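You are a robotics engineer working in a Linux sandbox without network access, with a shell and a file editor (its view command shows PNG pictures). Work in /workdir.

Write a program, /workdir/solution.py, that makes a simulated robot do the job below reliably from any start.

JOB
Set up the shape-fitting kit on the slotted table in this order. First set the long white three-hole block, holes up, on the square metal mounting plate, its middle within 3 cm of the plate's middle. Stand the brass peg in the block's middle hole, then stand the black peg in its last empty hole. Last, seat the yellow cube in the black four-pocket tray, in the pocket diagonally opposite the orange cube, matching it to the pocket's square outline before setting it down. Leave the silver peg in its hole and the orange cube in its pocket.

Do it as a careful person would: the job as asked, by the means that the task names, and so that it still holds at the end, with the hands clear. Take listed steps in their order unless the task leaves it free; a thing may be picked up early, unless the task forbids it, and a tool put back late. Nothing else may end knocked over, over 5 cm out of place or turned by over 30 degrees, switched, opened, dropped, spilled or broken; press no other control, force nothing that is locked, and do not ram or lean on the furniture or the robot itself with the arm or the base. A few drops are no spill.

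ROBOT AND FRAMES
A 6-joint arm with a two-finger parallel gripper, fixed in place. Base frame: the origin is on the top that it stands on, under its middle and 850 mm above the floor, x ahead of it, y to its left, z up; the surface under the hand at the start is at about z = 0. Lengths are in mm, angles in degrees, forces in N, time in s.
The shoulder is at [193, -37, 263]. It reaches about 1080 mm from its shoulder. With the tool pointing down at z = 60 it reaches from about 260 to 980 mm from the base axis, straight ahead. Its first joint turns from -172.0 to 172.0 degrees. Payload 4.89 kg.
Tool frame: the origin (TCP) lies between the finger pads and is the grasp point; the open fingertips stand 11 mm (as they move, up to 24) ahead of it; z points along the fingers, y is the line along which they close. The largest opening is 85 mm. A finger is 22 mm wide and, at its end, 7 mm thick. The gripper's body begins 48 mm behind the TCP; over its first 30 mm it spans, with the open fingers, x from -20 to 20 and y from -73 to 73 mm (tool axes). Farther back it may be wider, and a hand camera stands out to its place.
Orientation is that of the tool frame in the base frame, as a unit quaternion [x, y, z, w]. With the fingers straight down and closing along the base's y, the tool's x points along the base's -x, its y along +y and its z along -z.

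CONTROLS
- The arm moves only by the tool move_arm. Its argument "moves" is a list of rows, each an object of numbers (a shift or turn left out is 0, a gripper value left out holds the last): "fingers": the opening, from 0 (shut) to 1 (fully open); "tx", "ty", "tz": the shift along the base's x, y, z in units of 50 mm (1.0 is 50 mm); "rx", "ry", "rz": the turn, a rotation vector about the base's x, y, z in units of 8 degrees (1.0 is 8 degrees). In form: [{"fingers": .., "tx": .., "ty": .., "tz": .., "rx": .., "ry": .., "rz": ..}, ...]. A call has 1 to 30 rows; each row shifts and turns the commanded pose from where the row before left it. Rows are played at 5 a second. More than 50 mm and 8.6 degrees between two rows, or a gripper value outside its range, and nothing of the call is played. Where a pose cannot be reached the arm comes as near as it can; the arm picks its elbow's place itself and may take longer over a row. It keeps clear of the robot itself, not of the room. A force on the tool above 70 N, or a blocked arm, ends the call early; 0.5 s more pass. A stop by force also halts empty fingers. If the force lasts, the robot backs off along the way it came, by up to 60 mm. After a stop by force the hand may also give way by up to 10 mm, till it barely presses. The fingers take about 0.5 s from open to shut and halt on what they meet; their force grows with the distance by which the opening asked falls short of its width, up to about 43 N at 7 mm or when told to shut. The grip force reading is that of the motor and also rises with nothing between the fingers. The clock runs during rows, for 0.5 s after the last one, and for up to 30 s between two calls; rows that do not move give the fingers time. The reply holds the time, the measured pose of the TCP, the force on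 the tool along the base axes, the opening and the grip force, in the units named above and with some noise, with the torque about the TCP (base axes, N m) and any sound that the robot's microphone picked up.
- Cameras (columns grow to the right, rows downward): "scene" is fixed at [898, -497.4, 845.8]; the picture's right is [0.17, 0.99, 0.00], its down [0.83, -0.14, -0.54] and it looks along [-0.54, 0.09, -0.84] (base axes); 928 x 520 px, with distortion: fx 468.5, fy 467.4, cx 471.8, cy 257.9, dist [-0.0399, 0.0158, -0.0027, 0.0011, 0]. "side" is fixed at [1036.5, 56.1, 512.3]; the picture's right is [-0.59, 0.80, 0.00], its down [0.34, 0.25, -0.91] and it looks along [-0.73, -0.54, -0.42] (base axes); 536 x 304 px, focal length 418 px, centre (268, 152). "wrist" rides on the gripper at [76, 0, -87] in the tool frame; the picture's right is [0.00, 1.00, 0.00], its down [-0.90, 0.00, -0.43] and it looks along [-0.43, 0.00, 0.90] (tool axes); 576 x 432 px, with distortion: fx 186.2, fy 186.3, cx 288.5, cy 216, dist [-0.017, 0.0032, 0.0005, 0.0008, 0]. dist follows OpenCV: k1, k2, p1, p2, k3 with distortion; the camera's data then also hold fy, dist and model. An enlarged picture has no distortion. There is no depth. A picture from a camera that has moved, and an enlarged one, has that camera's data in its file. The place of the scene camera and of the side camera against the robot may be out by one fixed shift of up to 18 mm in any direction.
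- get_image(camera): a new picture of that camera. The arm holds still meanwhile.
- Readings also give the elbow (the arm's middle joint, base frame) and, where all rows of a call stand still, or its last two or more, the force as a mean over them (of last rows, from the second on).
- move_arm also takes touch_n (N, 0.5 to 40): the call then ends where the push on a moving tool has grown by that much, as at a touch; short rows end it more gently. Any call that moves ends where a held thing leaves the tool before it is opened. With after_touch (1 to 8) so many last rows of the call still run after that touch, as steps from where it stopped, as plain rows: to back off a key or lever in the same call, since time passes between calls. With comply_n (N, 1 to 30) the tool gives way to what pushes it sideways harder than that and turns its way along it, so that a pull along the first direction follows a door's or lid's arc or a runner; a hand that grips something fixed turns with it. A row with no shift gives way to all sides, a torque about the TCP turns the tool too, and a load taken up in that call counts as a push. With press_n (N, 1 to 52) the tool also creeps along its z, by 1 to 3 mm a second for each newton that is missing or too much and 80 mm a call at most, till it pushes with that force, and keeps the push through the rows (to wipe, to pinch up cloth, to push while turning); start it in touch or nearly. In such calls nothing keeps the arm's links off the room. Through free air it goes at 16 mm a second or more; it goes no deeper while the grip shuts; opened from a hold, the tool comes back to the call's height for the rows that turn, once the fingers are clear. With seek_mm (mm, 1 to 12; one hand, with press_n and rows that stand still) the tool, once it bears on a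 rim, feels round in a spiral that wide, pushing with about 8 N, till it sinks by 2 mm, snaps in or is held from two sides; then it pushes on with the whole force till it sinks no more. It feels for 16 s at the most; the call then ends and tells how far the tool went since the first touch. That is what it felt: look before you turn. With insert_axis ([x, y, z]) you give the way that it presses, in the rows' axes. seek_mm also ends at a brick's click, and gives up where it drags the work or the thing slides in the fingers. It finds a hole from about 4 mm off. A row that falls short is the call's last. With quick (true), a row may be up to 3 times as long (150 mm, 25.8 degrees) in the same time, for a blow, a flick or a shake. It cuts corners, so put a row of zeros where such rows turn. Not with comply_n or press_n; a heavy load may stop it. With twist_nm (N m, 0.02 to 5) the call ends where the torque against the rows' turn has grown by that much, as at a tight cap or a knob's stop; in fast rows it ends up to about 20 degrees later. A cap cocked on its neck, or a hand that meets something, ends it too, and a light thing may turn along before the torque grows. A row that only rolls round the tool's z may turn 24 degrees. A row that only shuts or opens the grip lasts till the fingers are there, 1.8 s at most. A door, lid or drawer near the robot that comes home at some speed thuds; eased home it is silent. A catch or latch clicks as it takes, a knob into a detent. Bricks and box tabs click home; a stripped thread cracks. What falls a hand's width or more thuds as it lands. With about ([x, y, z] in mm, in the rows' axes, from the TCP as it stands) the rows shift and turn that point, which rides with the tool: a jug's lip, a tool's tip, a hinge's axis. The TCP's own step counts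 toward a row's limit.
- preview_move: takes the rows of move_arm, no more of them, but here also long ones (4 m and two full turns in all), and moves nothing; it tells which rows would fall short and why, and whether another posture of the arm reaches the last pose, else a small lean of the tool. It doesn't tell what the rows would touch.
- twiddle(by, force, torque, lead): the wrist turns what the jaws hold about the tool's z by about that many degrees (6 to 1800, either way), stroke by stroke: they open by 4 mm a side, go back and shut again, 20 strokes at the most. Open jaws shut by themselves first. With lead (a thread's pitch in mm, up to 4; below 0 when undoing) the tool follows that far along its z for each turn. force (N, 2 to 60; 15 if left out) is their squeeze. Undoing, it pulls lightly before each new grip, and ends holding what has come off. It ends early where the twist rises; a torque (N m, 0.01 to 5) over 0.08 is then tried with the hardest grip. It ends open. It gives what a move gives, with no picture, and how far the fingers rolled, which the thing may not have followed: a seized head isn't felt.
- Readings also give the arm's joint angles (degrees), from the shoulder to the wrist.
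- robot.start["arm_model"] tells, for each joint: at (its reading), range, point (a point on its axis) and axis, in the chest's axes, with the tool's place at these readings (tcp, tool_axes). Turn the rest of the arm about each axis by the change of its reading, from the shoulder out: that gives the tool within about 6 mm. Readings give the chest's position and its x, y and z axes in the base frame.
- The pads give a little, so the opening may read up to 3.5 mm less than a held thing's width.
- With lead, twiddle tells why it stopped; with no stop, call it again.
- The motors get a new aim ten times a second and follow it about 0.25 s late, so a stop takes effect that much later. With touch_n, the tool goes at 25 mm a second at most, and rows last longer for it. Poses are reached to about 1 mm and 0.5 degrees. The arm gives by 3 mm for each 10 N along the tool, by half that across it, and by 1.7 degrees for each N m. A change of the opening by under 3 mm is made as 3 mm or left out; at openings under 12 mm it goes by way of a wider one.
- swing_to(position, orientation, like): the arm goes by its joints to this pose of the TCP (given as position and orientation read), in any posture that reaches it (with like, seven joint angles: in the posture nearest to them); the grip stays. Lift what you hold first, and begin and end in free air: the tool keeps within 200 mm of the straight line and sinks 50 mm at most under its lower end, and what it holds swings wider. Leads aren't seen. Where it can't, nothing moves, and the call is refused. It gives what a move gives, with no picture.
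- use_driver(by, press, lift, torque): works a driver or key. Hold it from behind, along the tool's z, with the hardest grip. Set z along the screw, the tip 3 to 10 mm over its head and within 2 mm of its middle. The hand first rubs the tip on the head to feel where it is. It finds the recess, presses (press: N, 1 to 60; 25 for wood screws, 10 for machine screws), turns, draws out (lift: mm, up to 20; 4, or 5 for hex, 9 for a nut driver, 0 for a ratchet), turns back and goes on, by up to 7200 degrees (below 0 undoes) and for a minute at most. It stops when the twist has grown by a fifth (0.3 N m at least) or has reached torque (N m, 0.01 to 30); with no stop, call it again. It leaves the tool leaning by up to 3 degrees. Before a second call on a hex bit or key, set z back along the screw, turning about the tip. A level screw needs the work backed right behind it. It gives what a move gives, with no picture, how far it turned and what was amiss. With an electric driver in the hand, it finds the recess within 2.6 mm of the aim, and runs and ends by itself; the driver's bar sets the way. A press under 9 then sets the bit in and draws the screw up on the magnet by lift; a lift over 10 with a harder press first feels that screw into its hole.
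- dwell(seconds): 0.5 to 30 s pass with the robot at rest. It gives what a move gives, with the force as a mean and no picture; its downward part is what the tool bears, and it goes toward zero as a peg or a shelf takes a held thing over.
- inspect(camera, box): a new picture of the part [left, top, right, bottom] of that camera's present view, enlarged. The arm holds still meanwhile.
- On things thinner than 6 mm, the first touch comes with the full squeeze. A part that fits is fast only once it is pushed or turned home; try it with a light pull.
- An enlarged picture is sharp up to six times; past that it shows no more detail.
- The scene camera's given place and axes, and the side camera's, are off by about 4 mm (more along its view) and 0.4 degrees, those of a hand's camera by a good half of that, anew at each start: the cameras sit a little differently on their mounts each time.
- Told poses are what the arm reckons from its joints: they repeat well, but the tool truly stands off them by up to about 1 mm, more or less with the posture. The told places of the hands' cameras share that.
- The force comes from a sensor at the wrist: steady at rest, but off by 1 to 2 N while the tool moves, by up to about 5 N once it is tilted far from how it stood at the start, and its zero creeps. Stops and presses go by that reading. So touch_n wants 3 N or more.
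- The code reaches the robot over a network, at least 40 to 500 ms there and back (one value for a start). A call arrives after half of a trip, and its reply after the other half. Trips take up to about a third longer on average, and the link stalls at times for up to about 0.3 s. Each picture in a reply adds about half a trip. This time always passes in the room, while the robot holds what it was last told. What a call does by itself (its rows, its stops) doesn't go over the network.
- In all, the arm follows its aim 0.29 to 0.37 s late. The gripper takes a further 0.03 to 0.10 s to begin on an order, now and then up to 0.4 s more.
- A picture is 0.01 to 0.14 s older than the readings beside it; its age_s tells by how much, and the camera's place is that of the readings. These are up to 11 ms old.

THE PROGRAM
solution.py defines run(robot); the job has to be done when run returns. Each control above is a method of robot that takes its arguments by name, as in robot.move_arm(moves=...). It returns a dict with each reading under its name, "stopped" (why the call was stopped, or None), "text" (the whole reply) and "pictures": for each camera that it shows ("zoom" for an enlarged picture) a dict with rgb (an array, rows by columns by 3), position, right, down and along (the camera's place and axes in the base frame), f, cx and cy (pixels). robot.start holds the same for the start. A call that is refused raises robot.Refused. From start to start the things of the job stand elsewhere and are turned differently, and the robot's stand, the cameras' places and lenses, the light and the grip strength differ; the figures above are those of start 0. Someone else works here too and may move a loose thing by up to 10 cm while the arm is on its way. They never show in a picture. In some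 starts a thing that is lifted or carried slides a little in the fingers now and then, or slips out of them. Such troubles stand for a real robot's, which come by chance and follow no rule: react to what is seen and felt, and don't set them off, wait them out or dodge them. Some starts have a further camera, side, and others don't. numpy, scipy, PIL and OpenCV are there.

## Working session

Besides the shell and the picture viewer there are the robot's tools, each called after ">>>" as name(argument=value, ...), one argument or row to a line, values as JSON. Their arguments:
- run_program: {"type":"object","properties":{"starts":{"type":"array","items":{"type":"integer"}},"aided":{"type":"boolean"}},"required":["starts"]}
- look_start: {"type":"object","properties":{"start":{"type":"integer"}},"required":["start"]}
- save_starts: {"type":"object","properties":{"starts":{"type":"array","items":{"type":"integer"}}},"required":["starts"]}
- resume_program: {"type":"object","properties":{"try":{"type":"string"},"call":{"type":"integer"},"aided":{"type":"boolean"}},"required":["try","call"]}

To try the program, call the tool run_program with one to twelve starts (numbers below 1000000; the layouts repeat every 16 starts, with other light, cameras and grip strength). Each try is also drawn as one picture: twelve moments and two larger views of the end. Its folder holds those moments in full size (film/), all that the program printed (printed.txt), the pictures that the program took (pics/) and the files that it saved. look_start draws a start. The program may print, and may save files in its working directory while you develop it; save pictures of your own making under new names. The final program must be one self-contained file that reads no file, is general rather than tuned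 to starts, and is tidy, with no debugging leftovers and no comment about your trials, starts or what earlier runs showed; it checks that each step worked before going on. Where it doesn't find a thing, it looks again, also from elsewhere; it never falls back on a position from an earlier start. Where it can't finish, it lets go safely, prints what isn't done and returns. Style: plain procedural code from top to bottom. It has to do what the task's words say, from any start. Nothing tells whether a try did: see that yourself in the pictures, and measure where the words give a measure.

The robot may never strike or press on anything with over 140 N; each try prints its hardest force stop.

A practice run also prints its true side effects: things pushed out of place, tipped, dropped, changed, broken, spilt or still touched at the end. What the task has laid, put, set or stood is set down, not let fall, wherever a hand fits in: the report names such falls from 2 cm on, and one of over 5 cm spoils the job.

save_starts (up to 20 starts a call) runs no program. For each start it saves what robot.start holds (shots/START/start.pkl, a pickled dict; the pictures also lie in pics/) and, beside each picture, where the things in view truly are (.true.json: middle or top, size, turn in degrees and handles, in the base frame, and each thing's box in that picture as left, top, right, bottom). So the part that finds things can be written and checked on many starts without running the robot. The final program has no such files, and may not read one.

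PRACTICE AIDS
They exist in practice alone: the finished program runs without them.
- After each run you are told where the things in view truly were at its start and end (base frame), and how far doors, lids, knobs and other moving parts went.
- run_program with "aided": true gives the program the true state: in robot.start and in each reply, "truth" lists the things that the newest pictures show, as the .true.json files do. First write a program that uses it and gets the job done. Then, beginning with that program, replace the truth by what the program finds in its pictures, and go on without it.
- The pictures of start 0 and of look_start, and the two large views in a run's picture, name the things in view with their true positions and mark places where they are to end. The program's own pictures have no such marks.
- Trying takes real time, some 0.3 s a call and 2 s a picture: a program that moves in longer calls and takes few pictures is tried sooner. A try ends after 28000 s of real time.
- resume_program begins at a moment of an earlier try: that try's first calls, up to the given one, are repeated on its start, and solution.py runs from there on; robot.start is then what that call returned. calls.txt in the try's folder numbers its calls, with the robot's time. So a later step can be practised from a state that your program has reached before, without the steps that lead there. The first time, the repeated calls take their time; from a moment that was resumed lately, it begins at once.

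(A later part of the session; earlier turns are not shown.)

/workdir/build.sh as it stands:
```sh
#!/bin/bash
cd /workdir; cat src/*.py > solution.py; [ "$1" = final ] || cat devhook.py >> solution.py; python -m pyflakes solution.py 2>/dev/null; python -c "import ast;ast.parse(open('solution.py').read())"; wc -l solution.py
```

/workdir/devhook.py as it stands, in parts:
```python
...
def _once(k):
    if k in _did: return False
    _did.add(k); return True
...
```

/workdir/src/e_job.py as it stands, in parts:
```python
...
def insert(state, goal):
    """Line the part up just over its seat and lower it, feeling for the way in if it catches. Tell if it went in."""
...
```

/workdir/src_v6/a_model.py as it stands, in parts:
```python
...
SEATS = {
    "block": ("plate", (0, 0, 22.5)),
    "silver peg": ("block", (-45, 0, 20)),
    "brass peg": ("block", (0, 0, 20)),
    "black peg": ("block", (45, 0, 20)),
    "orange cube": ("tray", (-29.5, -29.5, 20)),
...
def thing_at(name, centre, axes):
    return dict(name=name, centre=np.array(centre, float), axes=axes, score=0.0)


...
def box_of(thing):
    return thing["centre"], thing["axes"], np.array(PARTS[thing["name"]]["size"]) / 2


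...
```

```bash
cd /workdir; cat >> devhook.py <<'E'
_ff=fit_filled
def fit_filled(h,names,v,c):
    h,P=_ff(h,names,v,c)
    return h,[dict(p,score=p['score']*(.3 if _sc==8 and p['name'] in('brass peg','yellow cube') else 1)) for p in P]
_cos4=come_over_seat
def come_over_seat(s):
    n=s['held']['name']
    if _sc==9 and n in('brass peg','yellow cube') and _once('w'+n):
        keep=SEATS[n]; SEATS[n]=(keep[0],(45,0,20) if n=='brass peg' else (29.5,-29.5,20))
        try:
            g=_cos4(s); ok=g is not None and insert(s,g)
        finally: SEATS[n]=keep
        if ok:
            t=s['things'][n]; s['things'][n]=thing_at(n,(t['centre'][0]+30,t['centre'][1]+20,box_of(t)[2][2]),np.eye(3)); raise RuntimeError('@@ wrong seat')
    return _cos4(s)
E
./build.sh
```

```text
1396 solution.py
```

>>> run_program(
  starts=[8004,8009,9001,9006],
  aided=true,
)

```text
start 8004: the program ran to its end; ended at 367 s after 194 calls; force stops 0; side effects: none; picture: runs/028_start8004/film.png
truly, at the start (base frame, mm): peg block middle [541.0, -150.0, 15.0], turned 0.0 degrees; mounting plate top [348.0, -215.0, 15.0], turned 0.0 degrees; brass peg middle [700.0, -325.0, 30.0], turned 0.0 degrees; peg block's middle hole top [541.0, -150.0, 5.0], turned 0.0 degrees; plastic peg middle [758.0, -439.0, 30.0], turned -18.0 degrees; peg block's right hole top [586.0, -150.0, 5.0], turned 0.0 degrees; yellow cube middle [77.0, -714.0, 25.0], turned 23.0 degrees; pallet's back right pocket top [379.0, -516.0, 4.0], turned 0.0 degrees; cube pallet middle [350.0, -545.0, 9.0], turned 0.0 degrees; orange cube middle [320.0, -575.0, 29.0], turned 0.0 degrees; feeder power switch middle [708.0, -571.0, 115.0], turned to -12.0 degrees (shut -12.0, open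 12.0); socket screw middle [724.0, -610.0, 104.0], turned 83.0 degrees; socket screw middle [699.0, -654.0, 104.0], turned 5.0 degrees; hopper lid middle [728.0, -653.0, 148.0], turned to -0.0 degrees (shut 0.0, open 110.0); aluminium peg middle [496.0, -150.0, 35.0], turned 0.0 degrees; socket screw middle [753.0, -645.0, 104.0], turned 35.0 degrees
truly, at the end (base frame, mm): peg block middle [349.0, -215.0, 30.0], turned 0.0 degrees; mounting plate top [348.0, -215.0, 15.0], turned 0.0 degrees; brass peg middle [349.0, -216.0, 50.0], turned -135.0 degrees; peg block's middle hole top [349.0, -215.0, 20.0], turned 0.0 degrees; plastic peg middle [394.0, -215.0, 50.0], turned -153.0 degrees; peg block's right hole top [394.0, -215.0, 20.0], turned 0.0 degrees; yellow cube middle [379.0, -516.0, 29.0], turned 0.0 degrees; pallet's back right pocket top [380.0, -516.0, 4.0], turned 0.0 degrees; aluminium peg middle [304.0, -215.0, 50.0], turned 0.0 degrees; red cube middle [76.0, -202.0, 25.0], turned -22.0 degrees
truly, parts that move: feeder power switch turns from -12 (shut) to 12 (open) degrees: -12 at the start, -12 to -12 on the way, -12 at the end; hopper lid turns from 0 (shut) to 110 (open) degrees: -0 at the start, -0 to -0 on the way, -0 at the end; emergency stop button slides from 0 (shut) to 5 (open) mm: 0 at the start, 0 to 0 on the way, 0 at the end; pendant power button slides from 0 (shut) to 2 (open) mm: -0 at the start, -0 to -0 on the way, -0 at the end
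The block is in place.
The brass peg is in place.
The black peg is in place.
The yellow cube is in place.
The kit is set up.

start 8009: the program ran to its end; ended at 389 s after 200 calls; force stops 0; side effects: none; picture: runs/028_start8009/film.png
truly, at the start (base frame, mm): peg block middle [463.0, -171.0, 15.0], turned 0.0 degrees; mounting plate top [248.0, -215.0, 15.0], turned 0.0 degrees; brass peg middle [600.0, -325.0, 30.0], turned 0.0 degrees; peg block's middle hole top [463.0, -171.0, 5.0], turned 0.0 degrees; plastic peg middle [653.0, -459.0, 30.0], turned 74.0 degrees; peg block's right hole top [508.0, -171.0, 5.0], turned 0.0 degrees; yellow cube middle [68.0, -861.0, 25.0], turned -138.0 degrees; pallet's back right pocket top [279.0, -516.0, 4.0], turned 0.0 degrees; feeder power switch middle [608.0, -571.0, 115.0], turned to -12.0 degrees (shut -12.0, open 12.0); aluminium peg middle [418.0, -171.0, 35.0], turned 0.0 degrees; socket screw middle [624.0, -610.0, 104.0], turned 83.0 degrees; hopper lid middle [628.0, -653.0, 148.0], turned to -0.0 degrees (shut 0.0, open 110.0); socket screw middle [599.0, -654.0, 104.0], turned 5.0 degrees; socket screw middle [653.0, -645.0, 104.0], turned 35.0 degrees; feeder cord middle [730.0, -555.0, 14.0]
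truly, at the end (base frame, mm): peg block middle [248.0, -214.0, 30.0], turned 0.0 degrees; mounting plate top [248.0, -215.0, 15.0], turned 0.0 degrees; brass peg middle [248.0, -213.0, 50.0], turned -135.0 degrees; peg block's middle hole top [248.0, -214.0, 20.0], turned 0.0 degrees; plastic peg middle [293.0, -214.0, 50.0], turned -45.0 degrees; peg block's right hole top [293.0, -214.0, 20.0], turned 0.0 degrees; yellow cube middle [281.0, -517.0, 29.0], turned -90.0 degrees; pallet's back right pocket top [280.0, -515.0, 4.0], turned 0.0 degrees; aluminium peg middle [203.0, -213.0, 50.0], turned 0.0 degrees; red cube middle [-24.0, -202.0, 25.0], turned -22.0 degrees
truly, parts that move: feeder power switch turns from -12 (shut) to 12 (open) degrees: -12 at the start, -12 to -12 on the way, -12 at the end; hopper lid turns from 0 (shut) to 110 (open) degrees: -0 at the start, -0 to -0 on the way, -0 at the end; pendant power button slides from 0 (shut) to 2 (open) mm: -0 at the start, -0 to -0 on the way, -0 at the end; emergency stop button slides from 0 (shut) to 5 (open) mm: 0 at the start, 0 to 0 on the way, 0 at the end; upper table drawer slides from 0 (shut) to 360 (open) mm: 0 at the start, 0 to 0 on the way, 0 at the end; reset button slides from 0 (shut) to 4 (open) mm: -0 at the start, -0 to -0 on the way, -0 at the end; controller main switch turns from 0 (shut) to 90 (open) degrees: 90 at the start, 90 to 90 on the way, 90 at the end
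The block is in place.
The brass peg is in place.
The black peg is in place.
The yellow cube is in place.
The kit is set up.

start 9001: the program ran to its end; ended at 670 s after 321 calls; force stops 0; side effects: none; picture: runs/028_start9001/film.png
truly, at the start (base frame, mm): peg block middle [463.0, -171.0, 15.0], turned 0.0 degrees; mounting plate top [248.0, -215.0, 15.0], turned 0.0 degrees; brass peg middle [600.0, -325.0, 30.0], turned 0.0 degrees; peg block's middle hole top [463.0, -171.0, 5.0], turned 0.0 degrees; plastic peg middle [653.0, -459.0, 30.0], turned 74.0 degrees; peg block's right hole top [508.0, -171.0, 5.0], turned 0.0 degrees; yellow cube middle [68.0, -861.0, 25.0], turned -138.0 degrees; pallet's back right pocket top [279.0, -516.0, 4.0], turned 0.0 degrees; aluminium peg middle [418.0, -171.0, 35.0], turned 0.0 degrees; cube pallet middle [250.0, -545.0, 9.0], turned 0.0 degrees; orange cube middle [220.0, -575.0, 29.0], turned 0.0 degrees; feeder power switch middle [608.0, -571.0, 115.0], turned to -12.0 degrees (shut -12.0, open 12.0)
truly, at the end (base frame, mm): peg block middle [248.0, -214.0, 30.0], turned 0.0 degrees; mounting plate top [248.0, -215.0, 15.0], turned 0.0 degrees; brass peg middle [292.0, -215.0, 50.0], turned -153.0 degrees; peg block's middle hole top [248.0, -214.0, 20.0], turned 0.0 degrees; plastic peg middle [653.0, -459.0, 30.0], turned 74.0 degrees; peg block's right hole top [293.0, -214.0, 20.0], turned 0.0 degrees; yellow cube middle [68.0, -861.0, 25.0], turned -138.0 degrees; pallet's back right pocket top [279.0, -516.0, 4.0], turned 0.0 degrees; emergency stop button middle [-75.0, -953.0, 60.0], slid to 0.0 (shut 0.0, open 5.0); pendant power button middle [-27.0, -950.0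, 44.0], slid to -0.0 (shut 0.0, open 2.0); teach pendant middle [-54.0, -1038.0, 14.0], turned 0.0 degrees; drilled aluminium bar middle [246.0, -829.0, 6.0], turned 0.0 degrees
truly, parts that move: feeder power switch turns from -12 (shut) to 12 (open) degrees: -12 at the start, -12 to -12 on the way, -12 at the end; hopper lid turns from 0 (shut) to 110 (open) degrees: -0 at the start, -0 to -0 on the way, -0 at the end; pendant power button slides from 0 (shut) to 2 (open) mm: -0 at the start, -0 to -0 on the way, -0 at the end; emergency stop button slides from 0 (shut) to 5 (open) mm: 0 at the start, 0 to 0 on the way, 0 at the end
The block is in place.
Trouble: the brass peg slipped out of the fingers.
Trouble: @@ wrong seat.
Trouble: the brass peg was not found.
Trouble: the brass peg was not found.
Trouble: the brass peg was not found.
Not done: brass peg, black peg, yellow cube.

start 9006: the program ran to its end; ended at 621 s after 261 calls; force stops 0; side effects: none; picture: runs/028_start9006/film.png
truly, at the start (base frame, mm): peg block middle [350.0, -391.0, 15.0], turned 90.0 degrees; mounting plate top [215.0, -551.0, 15.0], turned 90.0 degrees; brass peg middle [325.0, -200.0, 30.0], turned 90.0 degrees; peg block's middle hole top [350.0, -391.0, 5.0], turned 90.0 degrees; plastic peg middle [508.0, -193.0, 30.0], turned -125.0 degrees; peg block's right hole top [350.0, -346.0, 5.0], turned 90.0 degrees; yellow cube middle [471.0, -650.0, 25.0], turned 90.0 degrees; pallet's back right pocket top [516.0, -520.0, 4.0], turned 90.0 degrees; hopper lid middle [653.0, -171.0, 148.0], turned to -0.0 degrees (shut 0.0, open 110.0); feeder power switch middle [571.0, -191.0, 115.0], turned to -12.0 degrees (shut -12.0, open 12.0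); socket screw middle [610.0, -176.0, 104.0], turned 173.0 degrees; socket screw middle [654.0, -201.0, 104.0], turned 95.0 degrees; socket screw middle [645.0, -147.0, 104.0], turned 125.0 degrees; screw feeder middle [670.0, -171.0, 75.0], turned 90.0 degrees; feeder cord middle [555.0, -70.0, 14.0]; feeder plug middle [702.0, -60.0, 29.0], turned 90.0 degrees
truly, at the end (base frame, mm): peg block middle [215.0, -552.0, 30.0], turned 90.0 degrees; mounting plate top [215.0, -551.0, 15.0], turned 90.0 degrees; brass peg middle [214.0, -551.0, 50.0], turned 62.0 degrees; peg block's middle hole top [215.0, -552.0, 20.0], turned 90.0 degrees; plastic peg middle [214.0, -508.0, 50.0], turned 146.0 degrees; peg block's right hole top [214.0, -507.0, 20.0], turned 90.0 degrees; yellow cube middle [516.0, -520.0, 29.0], turned 90.0 degrees; pallet's back right pocket top [516.0, -520.0, 4.0], turned 90.0 degrees; aluminium peg middle [215.0, -596.0, 50.0], turned 90.0 degrees; cube pallet middle [545.0, -550.0, 9.0], turned 90.0 degrees; red cube middle [202.0, -824.0, 25.0], turned 68.0 degrees; orange cube middle [575.0, -579.0, 29.0], turned 90.0 degrees
truly, parts that move: hopper lid turns from 0 (shut) to 110 (open) degrees: -0 at the start, -0 to -0 on the way, -0 at the end; feeder power switch turns from -12 (shut) to 12 (open) degrees: -12 at the start, -12 to -12 on the way, -12 at the end
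The block is in place.
Trouble: @@ wrong seat.
The brass peg is in place.
The black peg is in place.
Trouble: @@ wrong seat.
The yellow cube is in place.
The kit is set up.
```

```bash
cd /workdir; grep -n -A40 'wrong seat' runs/028_start9001/log.txt | cut -c1-210 | head -60
```

```text
52:  283 ## Trouble: @@ wrong seat.
53-  294 confirm #51 True silver peg [ 292.5 -214.7   50. ] y180 up1.00 s0.84 ERR [89.5 -0.7  0. ] tilt0 bl0.83 si0.83 si0.84 bl0.88 bl0.88
54-  302 confirm #53 False brass peg [ 322.7 -196.6   30. ] y0 up1.00 s0.00 ERR [ 30.7  18.4 -20. ] tilt0 
55-  313   search 0.0 False brass peg [ 421.6 -210.2   30. ] y0 up1.00 s0.01 ERR [129.6   4.8 -20. ] tilt0 ['0.10', '0.10', '0.10']
56-  313   search 0.0 True brass peg [280.  -94.4  10. ] y174 up-0.00 s0.00 ERR [-12.  120.6 -40. ] tilt0 ['0.30', '0.30', '0.29']
57-  313   search 15.000000000006022 False brass peg [ 168.3 -199.5   45. ] y-0 up1.00 s0.00 ERR [-123.7   15.5   -5. ] tilt0 ['0.15', '0.14', '0.14']
58-  313   search 15.000000000006022 True brass peg [ 232.9 -316.6   25. ] y-0 up0.00 s0.00 ERR [ -59.1 -101.6  -25. ] tilt0 ['0.22', '0.22', '0.22']
59-  313   search 20.000000000027768 False brass peg [ 242.6 -215.    50. ] y0 up1.00 s0.00 ERR [-49.4  -0.    0. ] tilt0 ['0.20', '0.16', '0.15']
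60-  313   search 20.000000000027768 True brass peg [ 288.7 -191.8   30. ] y-0 up0.00 s0.00 ERR [ -3.3  23.2 -20. ] tilt0 ['0.26', '0.24', '0.22']
61-  313   search 45.00000000002777 False brass peg [ 255.4 -229.1   75. ] y0 up1.00 s0.00 ERR [-36.6 -14.1  25. ] tilt0 ['0.18', '0.16', '0.15']
62-  313   search 45.00000000002777 True brass peg [ 226.  -233.6   55. ] y-32 up0.00 s0.00 ERR [-66.  -18.6   5. ] tilt0 ['0.26', '0.24', '0.23']
63-  414   search 0.0 False brass peg [ -21.9 -942.8   30. ] y-0 up1.00 s0.00 ERR [-313.9 -727.8  -20. ] tilt0 ['0.28', '0.27', '0.17']
64-  414   search 0.0 True brass peg [916.1 136.1  10. ] y178 up-0.00 s0.00 ERR [624.1 351.1 -40. ] tilt0 ['0.40', '0.38', '0.38']
65-  414   search 15.000000000006022 False brass peg [315.2 -95.   45. ] y0 up1.00 s0.01 ERR [ 23.2 120.   -5. ] tilt0 ['0.11', '0.10', '0.10']
66-  414   search 15.000000000006022 True brass peg [315.8 -96.7  25. ] y-3 up0.00 s0.00 ERR [ 23.8 118.3 -25. ] tilt0 ['0.21', '0.21', '0.21']
67-  414   search 18.00000000000079 False brass peg [ 302.  -515.4   48. ] y0 up1.00 s0.00 ERR [  10.  -300.4   -2. ] tilt0 ['0.14', '0.13', '0.12']
68-  414   search 18.00000000000079 True brass peg [ 280.9 -616.3   28. ] y0 up0.00 s0.00 ERR [ -11.1 -401.3  -22. ] tilt0 ['0.31', '0.28', '0.28']
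69-  414   search 4.000000000000789 False brass peg [ 274. -531.   34.] y-0 up1.00 s0.00 ERR [ -18. -316.  -16.] tilt0 ['0.14', '0.13', '0.13']
70-  414   search 4.000000000000789 True brass peg [ 280. -618.   14.] y180 up-0.00 s0.00 ERR [ -12. -403.  -36.] tilt0 ['0.31', '0.28', '0.28']
71-  414   search 20.000000000027768 False brass peg [ 253.  -222.8   50. ] y-0 up1.00 s0.03 ERR [-39.   -7.8   0. ] tilt0 ['0.21', '0.14', '0.12']
72-  414   search 20.000000000027768 True brass peg [ 217.6 -227.4   30. ] y3 up0.00 s0.00 ERR [-74.4 -12.4 -20. ] tilt0 ['0.25', '0.24', '0.22']
73-  414   search 45.00000000002777 False brass peg [ 285.3 -225.9   75. ] y-0 up1.00 s0.12 ERR [ -6.7 -10.9  25. ] tilt0 ['0.31', '0.28', '0.19']
74-  414   search 45.00000000002777 True brass peg [ 231.4 -237.    55. ] y5 up0.00 s0.00 ERR [-60.6 -22.    5. ] tilt0 ['0.29', '0.24', '0.24']
75-  414 ## Trouble: the brass peg was not found.
76-  437 confirm #87 False brass peg [ 323.2 -196.5   30. ] y-0 up1.00 s0.00 ERR [ 31.2  18.5 -20. ] tilt0 
77-  448   search 0.0 False brass peg [ 419.4 -213.4   30. ] y0 up1.00 s0.01 ERR [127.4   1.6 -20. ] tilt0 ['0.10', '0.09', '0.09']
78-  448   search 0.0 True brass peg [278.5 -92.1  10. ] y-177 up-0.00 s0.00 ERR [-13.5 122.9 -40. ] tilt0 ['0.30', '0.30', '0.30']
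79-  448   search 15.000000000006022 False brass peg [ 165.7 -120.8   45. ] y0 up1.00 s0.01 ERR [-126.3   94.2   -5. ] tilt0 ['0.16', '0.14', '0.13']
80-  448   search 15.000000000006022 True brass peg [ 333.5 -316.3   25. ] y180 up-0.00 s0.00 ERR [  41.5 -101.3  -25. ] tilt0 ['0.23', '0.22', '0.22']
81-  448   search 20.000000000027768 False brass peg [ 242.5 -215.1   50. ] y-0 up1.00 s0.01 ERR [-49.5  -0.1   0. ] tilt0 ['0.19', '0.16', '0.16']
82-  448   search 20.000000000027768 True brass peg [ 288.7 -192.5   30. ] y-1 up0.00 s0.00 ERR [ -3.3  22.5 -20. ] tilt0 ['0.25', '0.23', '0.21']
83-  448   search 45.00000000002777 False brass peg [ 255.4 -229.5   75. ] y0 up1.00 s0.00 ERR [-36.6 -14.5  25. ] tilt0 ['0.19', '0.16', '0.14']
84-  448   search 45.00000000002777 True brass peg [ 226.3 -233.6   55. ] y-173 up-0.00 s0.00 ERR [-65.7 -18.6   5. ] tilt0 ['0.27', '0.25', '0.24']
85-  523   search 0.0 False brass peg [ -21.7 -941.7   30. ] y0 up1.00 s0.00 ERR [-313.7 -726.7  -20. ] tilt0 ['0.28', '0.27', '0.17']
86-  523   search 0.0 True brass peg [-208.2 -886.2   10. ] y177 up-0.00 s0.00 ERR [-500.2 -671.2  -40. ] tilt0 ['0.39', '0.39', '0.38']
87-  523   search 15.000000000006022 False brass peg [ 173.8 -231.6   45. ] y0 up1.00 s0.00 ERR [-118.2  -16.6   -5. ] tilt0 ['0.13', '0.11', '0.10']
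88-  523   search 15.000000000006022 True brass peg [260.6 -93.9  25. ] y170 up0.00 s0.00 ERR [-31.4 121.1 -25. ] tilt0 ['0.22', '0.21', '0.21']
89-  523   search 18.00000000000079 False brass peg [ 276.2 -516.2   48. ] y0 up1.00 s0.00 ERR [ -15.8 -301.2   -2. ] tilt0 ['0.14', '0.13', '0.13']
90-  523   search 18.00000000000079 True brass peg [ 278.  -614.3   28. ] y-2 up0.00 s0.00 ERR [ -14.  -399.3  -22. ] tilt0 ['0.26', '0.23', '0.23']
91-  523   search 4.000000000000789 False brass peg [ 289.1 -558.4   34. ] y0 up1.00 s0.00 ERR [  -2.9 -343.4  -16. ] tilt0 ['0.17', '0.16', '0.15']
92-  523   search 4.000000000000789 True brass peg [ 279.3 -617.6   14. ] y-1 up0.00 s0.00 ERR [ -12.7 -402.6  -36. ] tilt0 ['0.29', '0.29', '0.27']
```

```bash
cd /workdir; ./build.sh final; awk 'length>120' solution.py | wc -l; cp solution.py cand_v7.py; rm -rf src_v7; cp -r src src_v7; diff cand_v6.py cand_v7.py
```

```text
1240 solution.py
0
818a819,825
> def mistaken(state, thing):
>     """Whether the thing lies within another part of its colour, whose edges have then been taken for it."""
>     colour = PARTS[thing["name"]]["colour"]
>     return any(colour and PARTS[name]["colour"] == colour and box_distance(thing["centre"], box_of(other)) < 7
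>                for name, other in state["things"].items() if name != thing["name"])
> 
> 
834c841,842
<     if not emptied and (telling < least or min(scores[name], scores[FITTED.get(name, name)]) < 0.4):
---
>     faint = telling < least or min(scores[name], scores[FITTED.get(name, name)]) < 0.4
>     if faint and not emptied or mistaken(state, thing):
845c853,857
<     state["things"][name], state["latest"] = thing, name
---
>     state["things"][name] = thing
>     for part in parts:
>         if part["name"] != FITTED[name] and part["score"] <= 0.5:  # a closer look may yet show it in its seat
>             confirm(state, seated(part["name"], thing), 0.5)
>     state["latest"] = name
850,851c862,864
<     """Where the part may be: on the table or on a holder, and if it is a peg, standing or lying."""
<     covers, places = obstacles(state, name, *riders(state, name)), [(middle, span, 0.0, 8)]
---
>     """Where the part may be: on the table, on a holder or in one, and if it is a peg, standing or lying."""
>     own = (name, *riders(state, name))
>     places = [(middle, span, 0.0, 8, obstacles(state, *own))]
856c869,870
<             places += [(holder["centre"], 0.6 * part["size"][0], floor, 3) for floor in {top, top - part["depth"]}]
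---
>             places += [(holder["centre"], 0.6 * part["size"][0], floor, 3, obstacles(state, *own, holder["name"]))
>                        for floor in {top, top - part["depth"]}]
858,860c872,876
<     found = [guess for centre, reach, floor, tries in places for lying in {False, PARTS[name]["shape"] == "peg"}
<              for guess in search(name, views, centre, reach, floor, lying, tries, covers, earlier)]
<     return sorted([guess for guess in found if guess["score"] > 0.15], key=lambda guess: -guess["merit"])[:4]
---
>     found = [guess for centre, reach, floor, tries, covers in places
>              for lying in {False, PARTS[name]["shape"] == "peg"}
>              for guess in search(name, views, centre, reach, floor, lying, tries, covers, earlier)
>              if guess["score"] > 0.15 and not mistaken(state, guess)]
>     return sorted(found, key=lambda guess: -guess["merit"])[:4]
1172c1188
<         if undone(state)[0] == name:
---
>         if undone(state)[:1] == [name]:
```

>>> run_program(
  starts=[612],
)

```text
start 612: the program ran to its end; ended at 342 s after 186 calls; force stops 0; side effects: none; picture: runs/029_start612/film.png
truly, at the start (base frame, mm): peg block middle [541.0, -150.0, 15.0], turned 0.0 degrees; mounting plate top [348.0, -215.0, 15.0], turned 0.0 degrees; brass peg middle [700.0, -325.0, 30.0], turned 0.0 degrees; peg block's middle hole top [541.0, -150.0, 5.0], turned 0.0 degrees; plastic peg middle [758.0, -439.0, 30.0], turned -18.0 degrees; peg block's right hole top [586.0, -150.0, 5.0], turned 0.0 degrees; yellow cube middle [77.0, -714.0, 25.0], turned 23.0 degrees; pallet's back right pocket top [379.0, -516.0, 4.0], turned 0.0 degrees; aluminium peg middle [496.0, -150.0, 35.0],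 turned 0.0 degrees
truly, at the end (base frame, mm): peg block middle [350.0, -215.0, 30.0], turned 0.0 degrees; mounting plate top [348.0, -215.0, 15.0], turned 0.0 degrees; brass peg middle [349.0, -215.0, 50.0], turned -135.0 degrees; peg block's middle hole top [350.0, -215.0, 20.0], turned 0.0 degrees; plastic peg middle [394.0, -214.0, 50.0], turned -152.0 degrees; peg block's right hole top [395.0, -215.0, 20.0], turned 0.0 degrees; yellow cube middle [380.0, -515.0, 29.0], turned 0.0 degrees; pallet's back right pocket top [380.0, -516.0, 4.0], turned 0.0 degrees; aluminium peg middle [305.0, -214.0, 50.0], turned 0.0 degrees; red cube middle [76.0, -202.0, 25.0], turned -22.0 degrees
truly, parts that move: hopper lid turns from 0 (shut) to 110 (open) degrees: -0 at the start, -0 to -0 on the way, -0 at the end; feeder power switch turns from -12 (shut) to 12 (open) degrees: -12 at the start, -12 to -12 on the way, -12 at the end; emergency stop button slides from 0 (shut) to 5 (open) mm: 0 at the start, 0 to 0 on the way, 0 at the end; pendant power button slides from 0 (shut) to 2 (open) mm: -0 at the start, -0 to -0 on the way, -0 at the end; upper table drawer slides from 0 (shut) to 360 (open) mm: 0 at the start, 0 to 0 on the way, 0 at the end; lower table drawer slides from 0 (shut) to 360 (open) mm: 0 at the start, 0 to 0 on the way, 0 at the end
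The block is in place.
The brass peg is in place.
The black peg is in place.
The yellow cube is in place.
The kit is set up.
```

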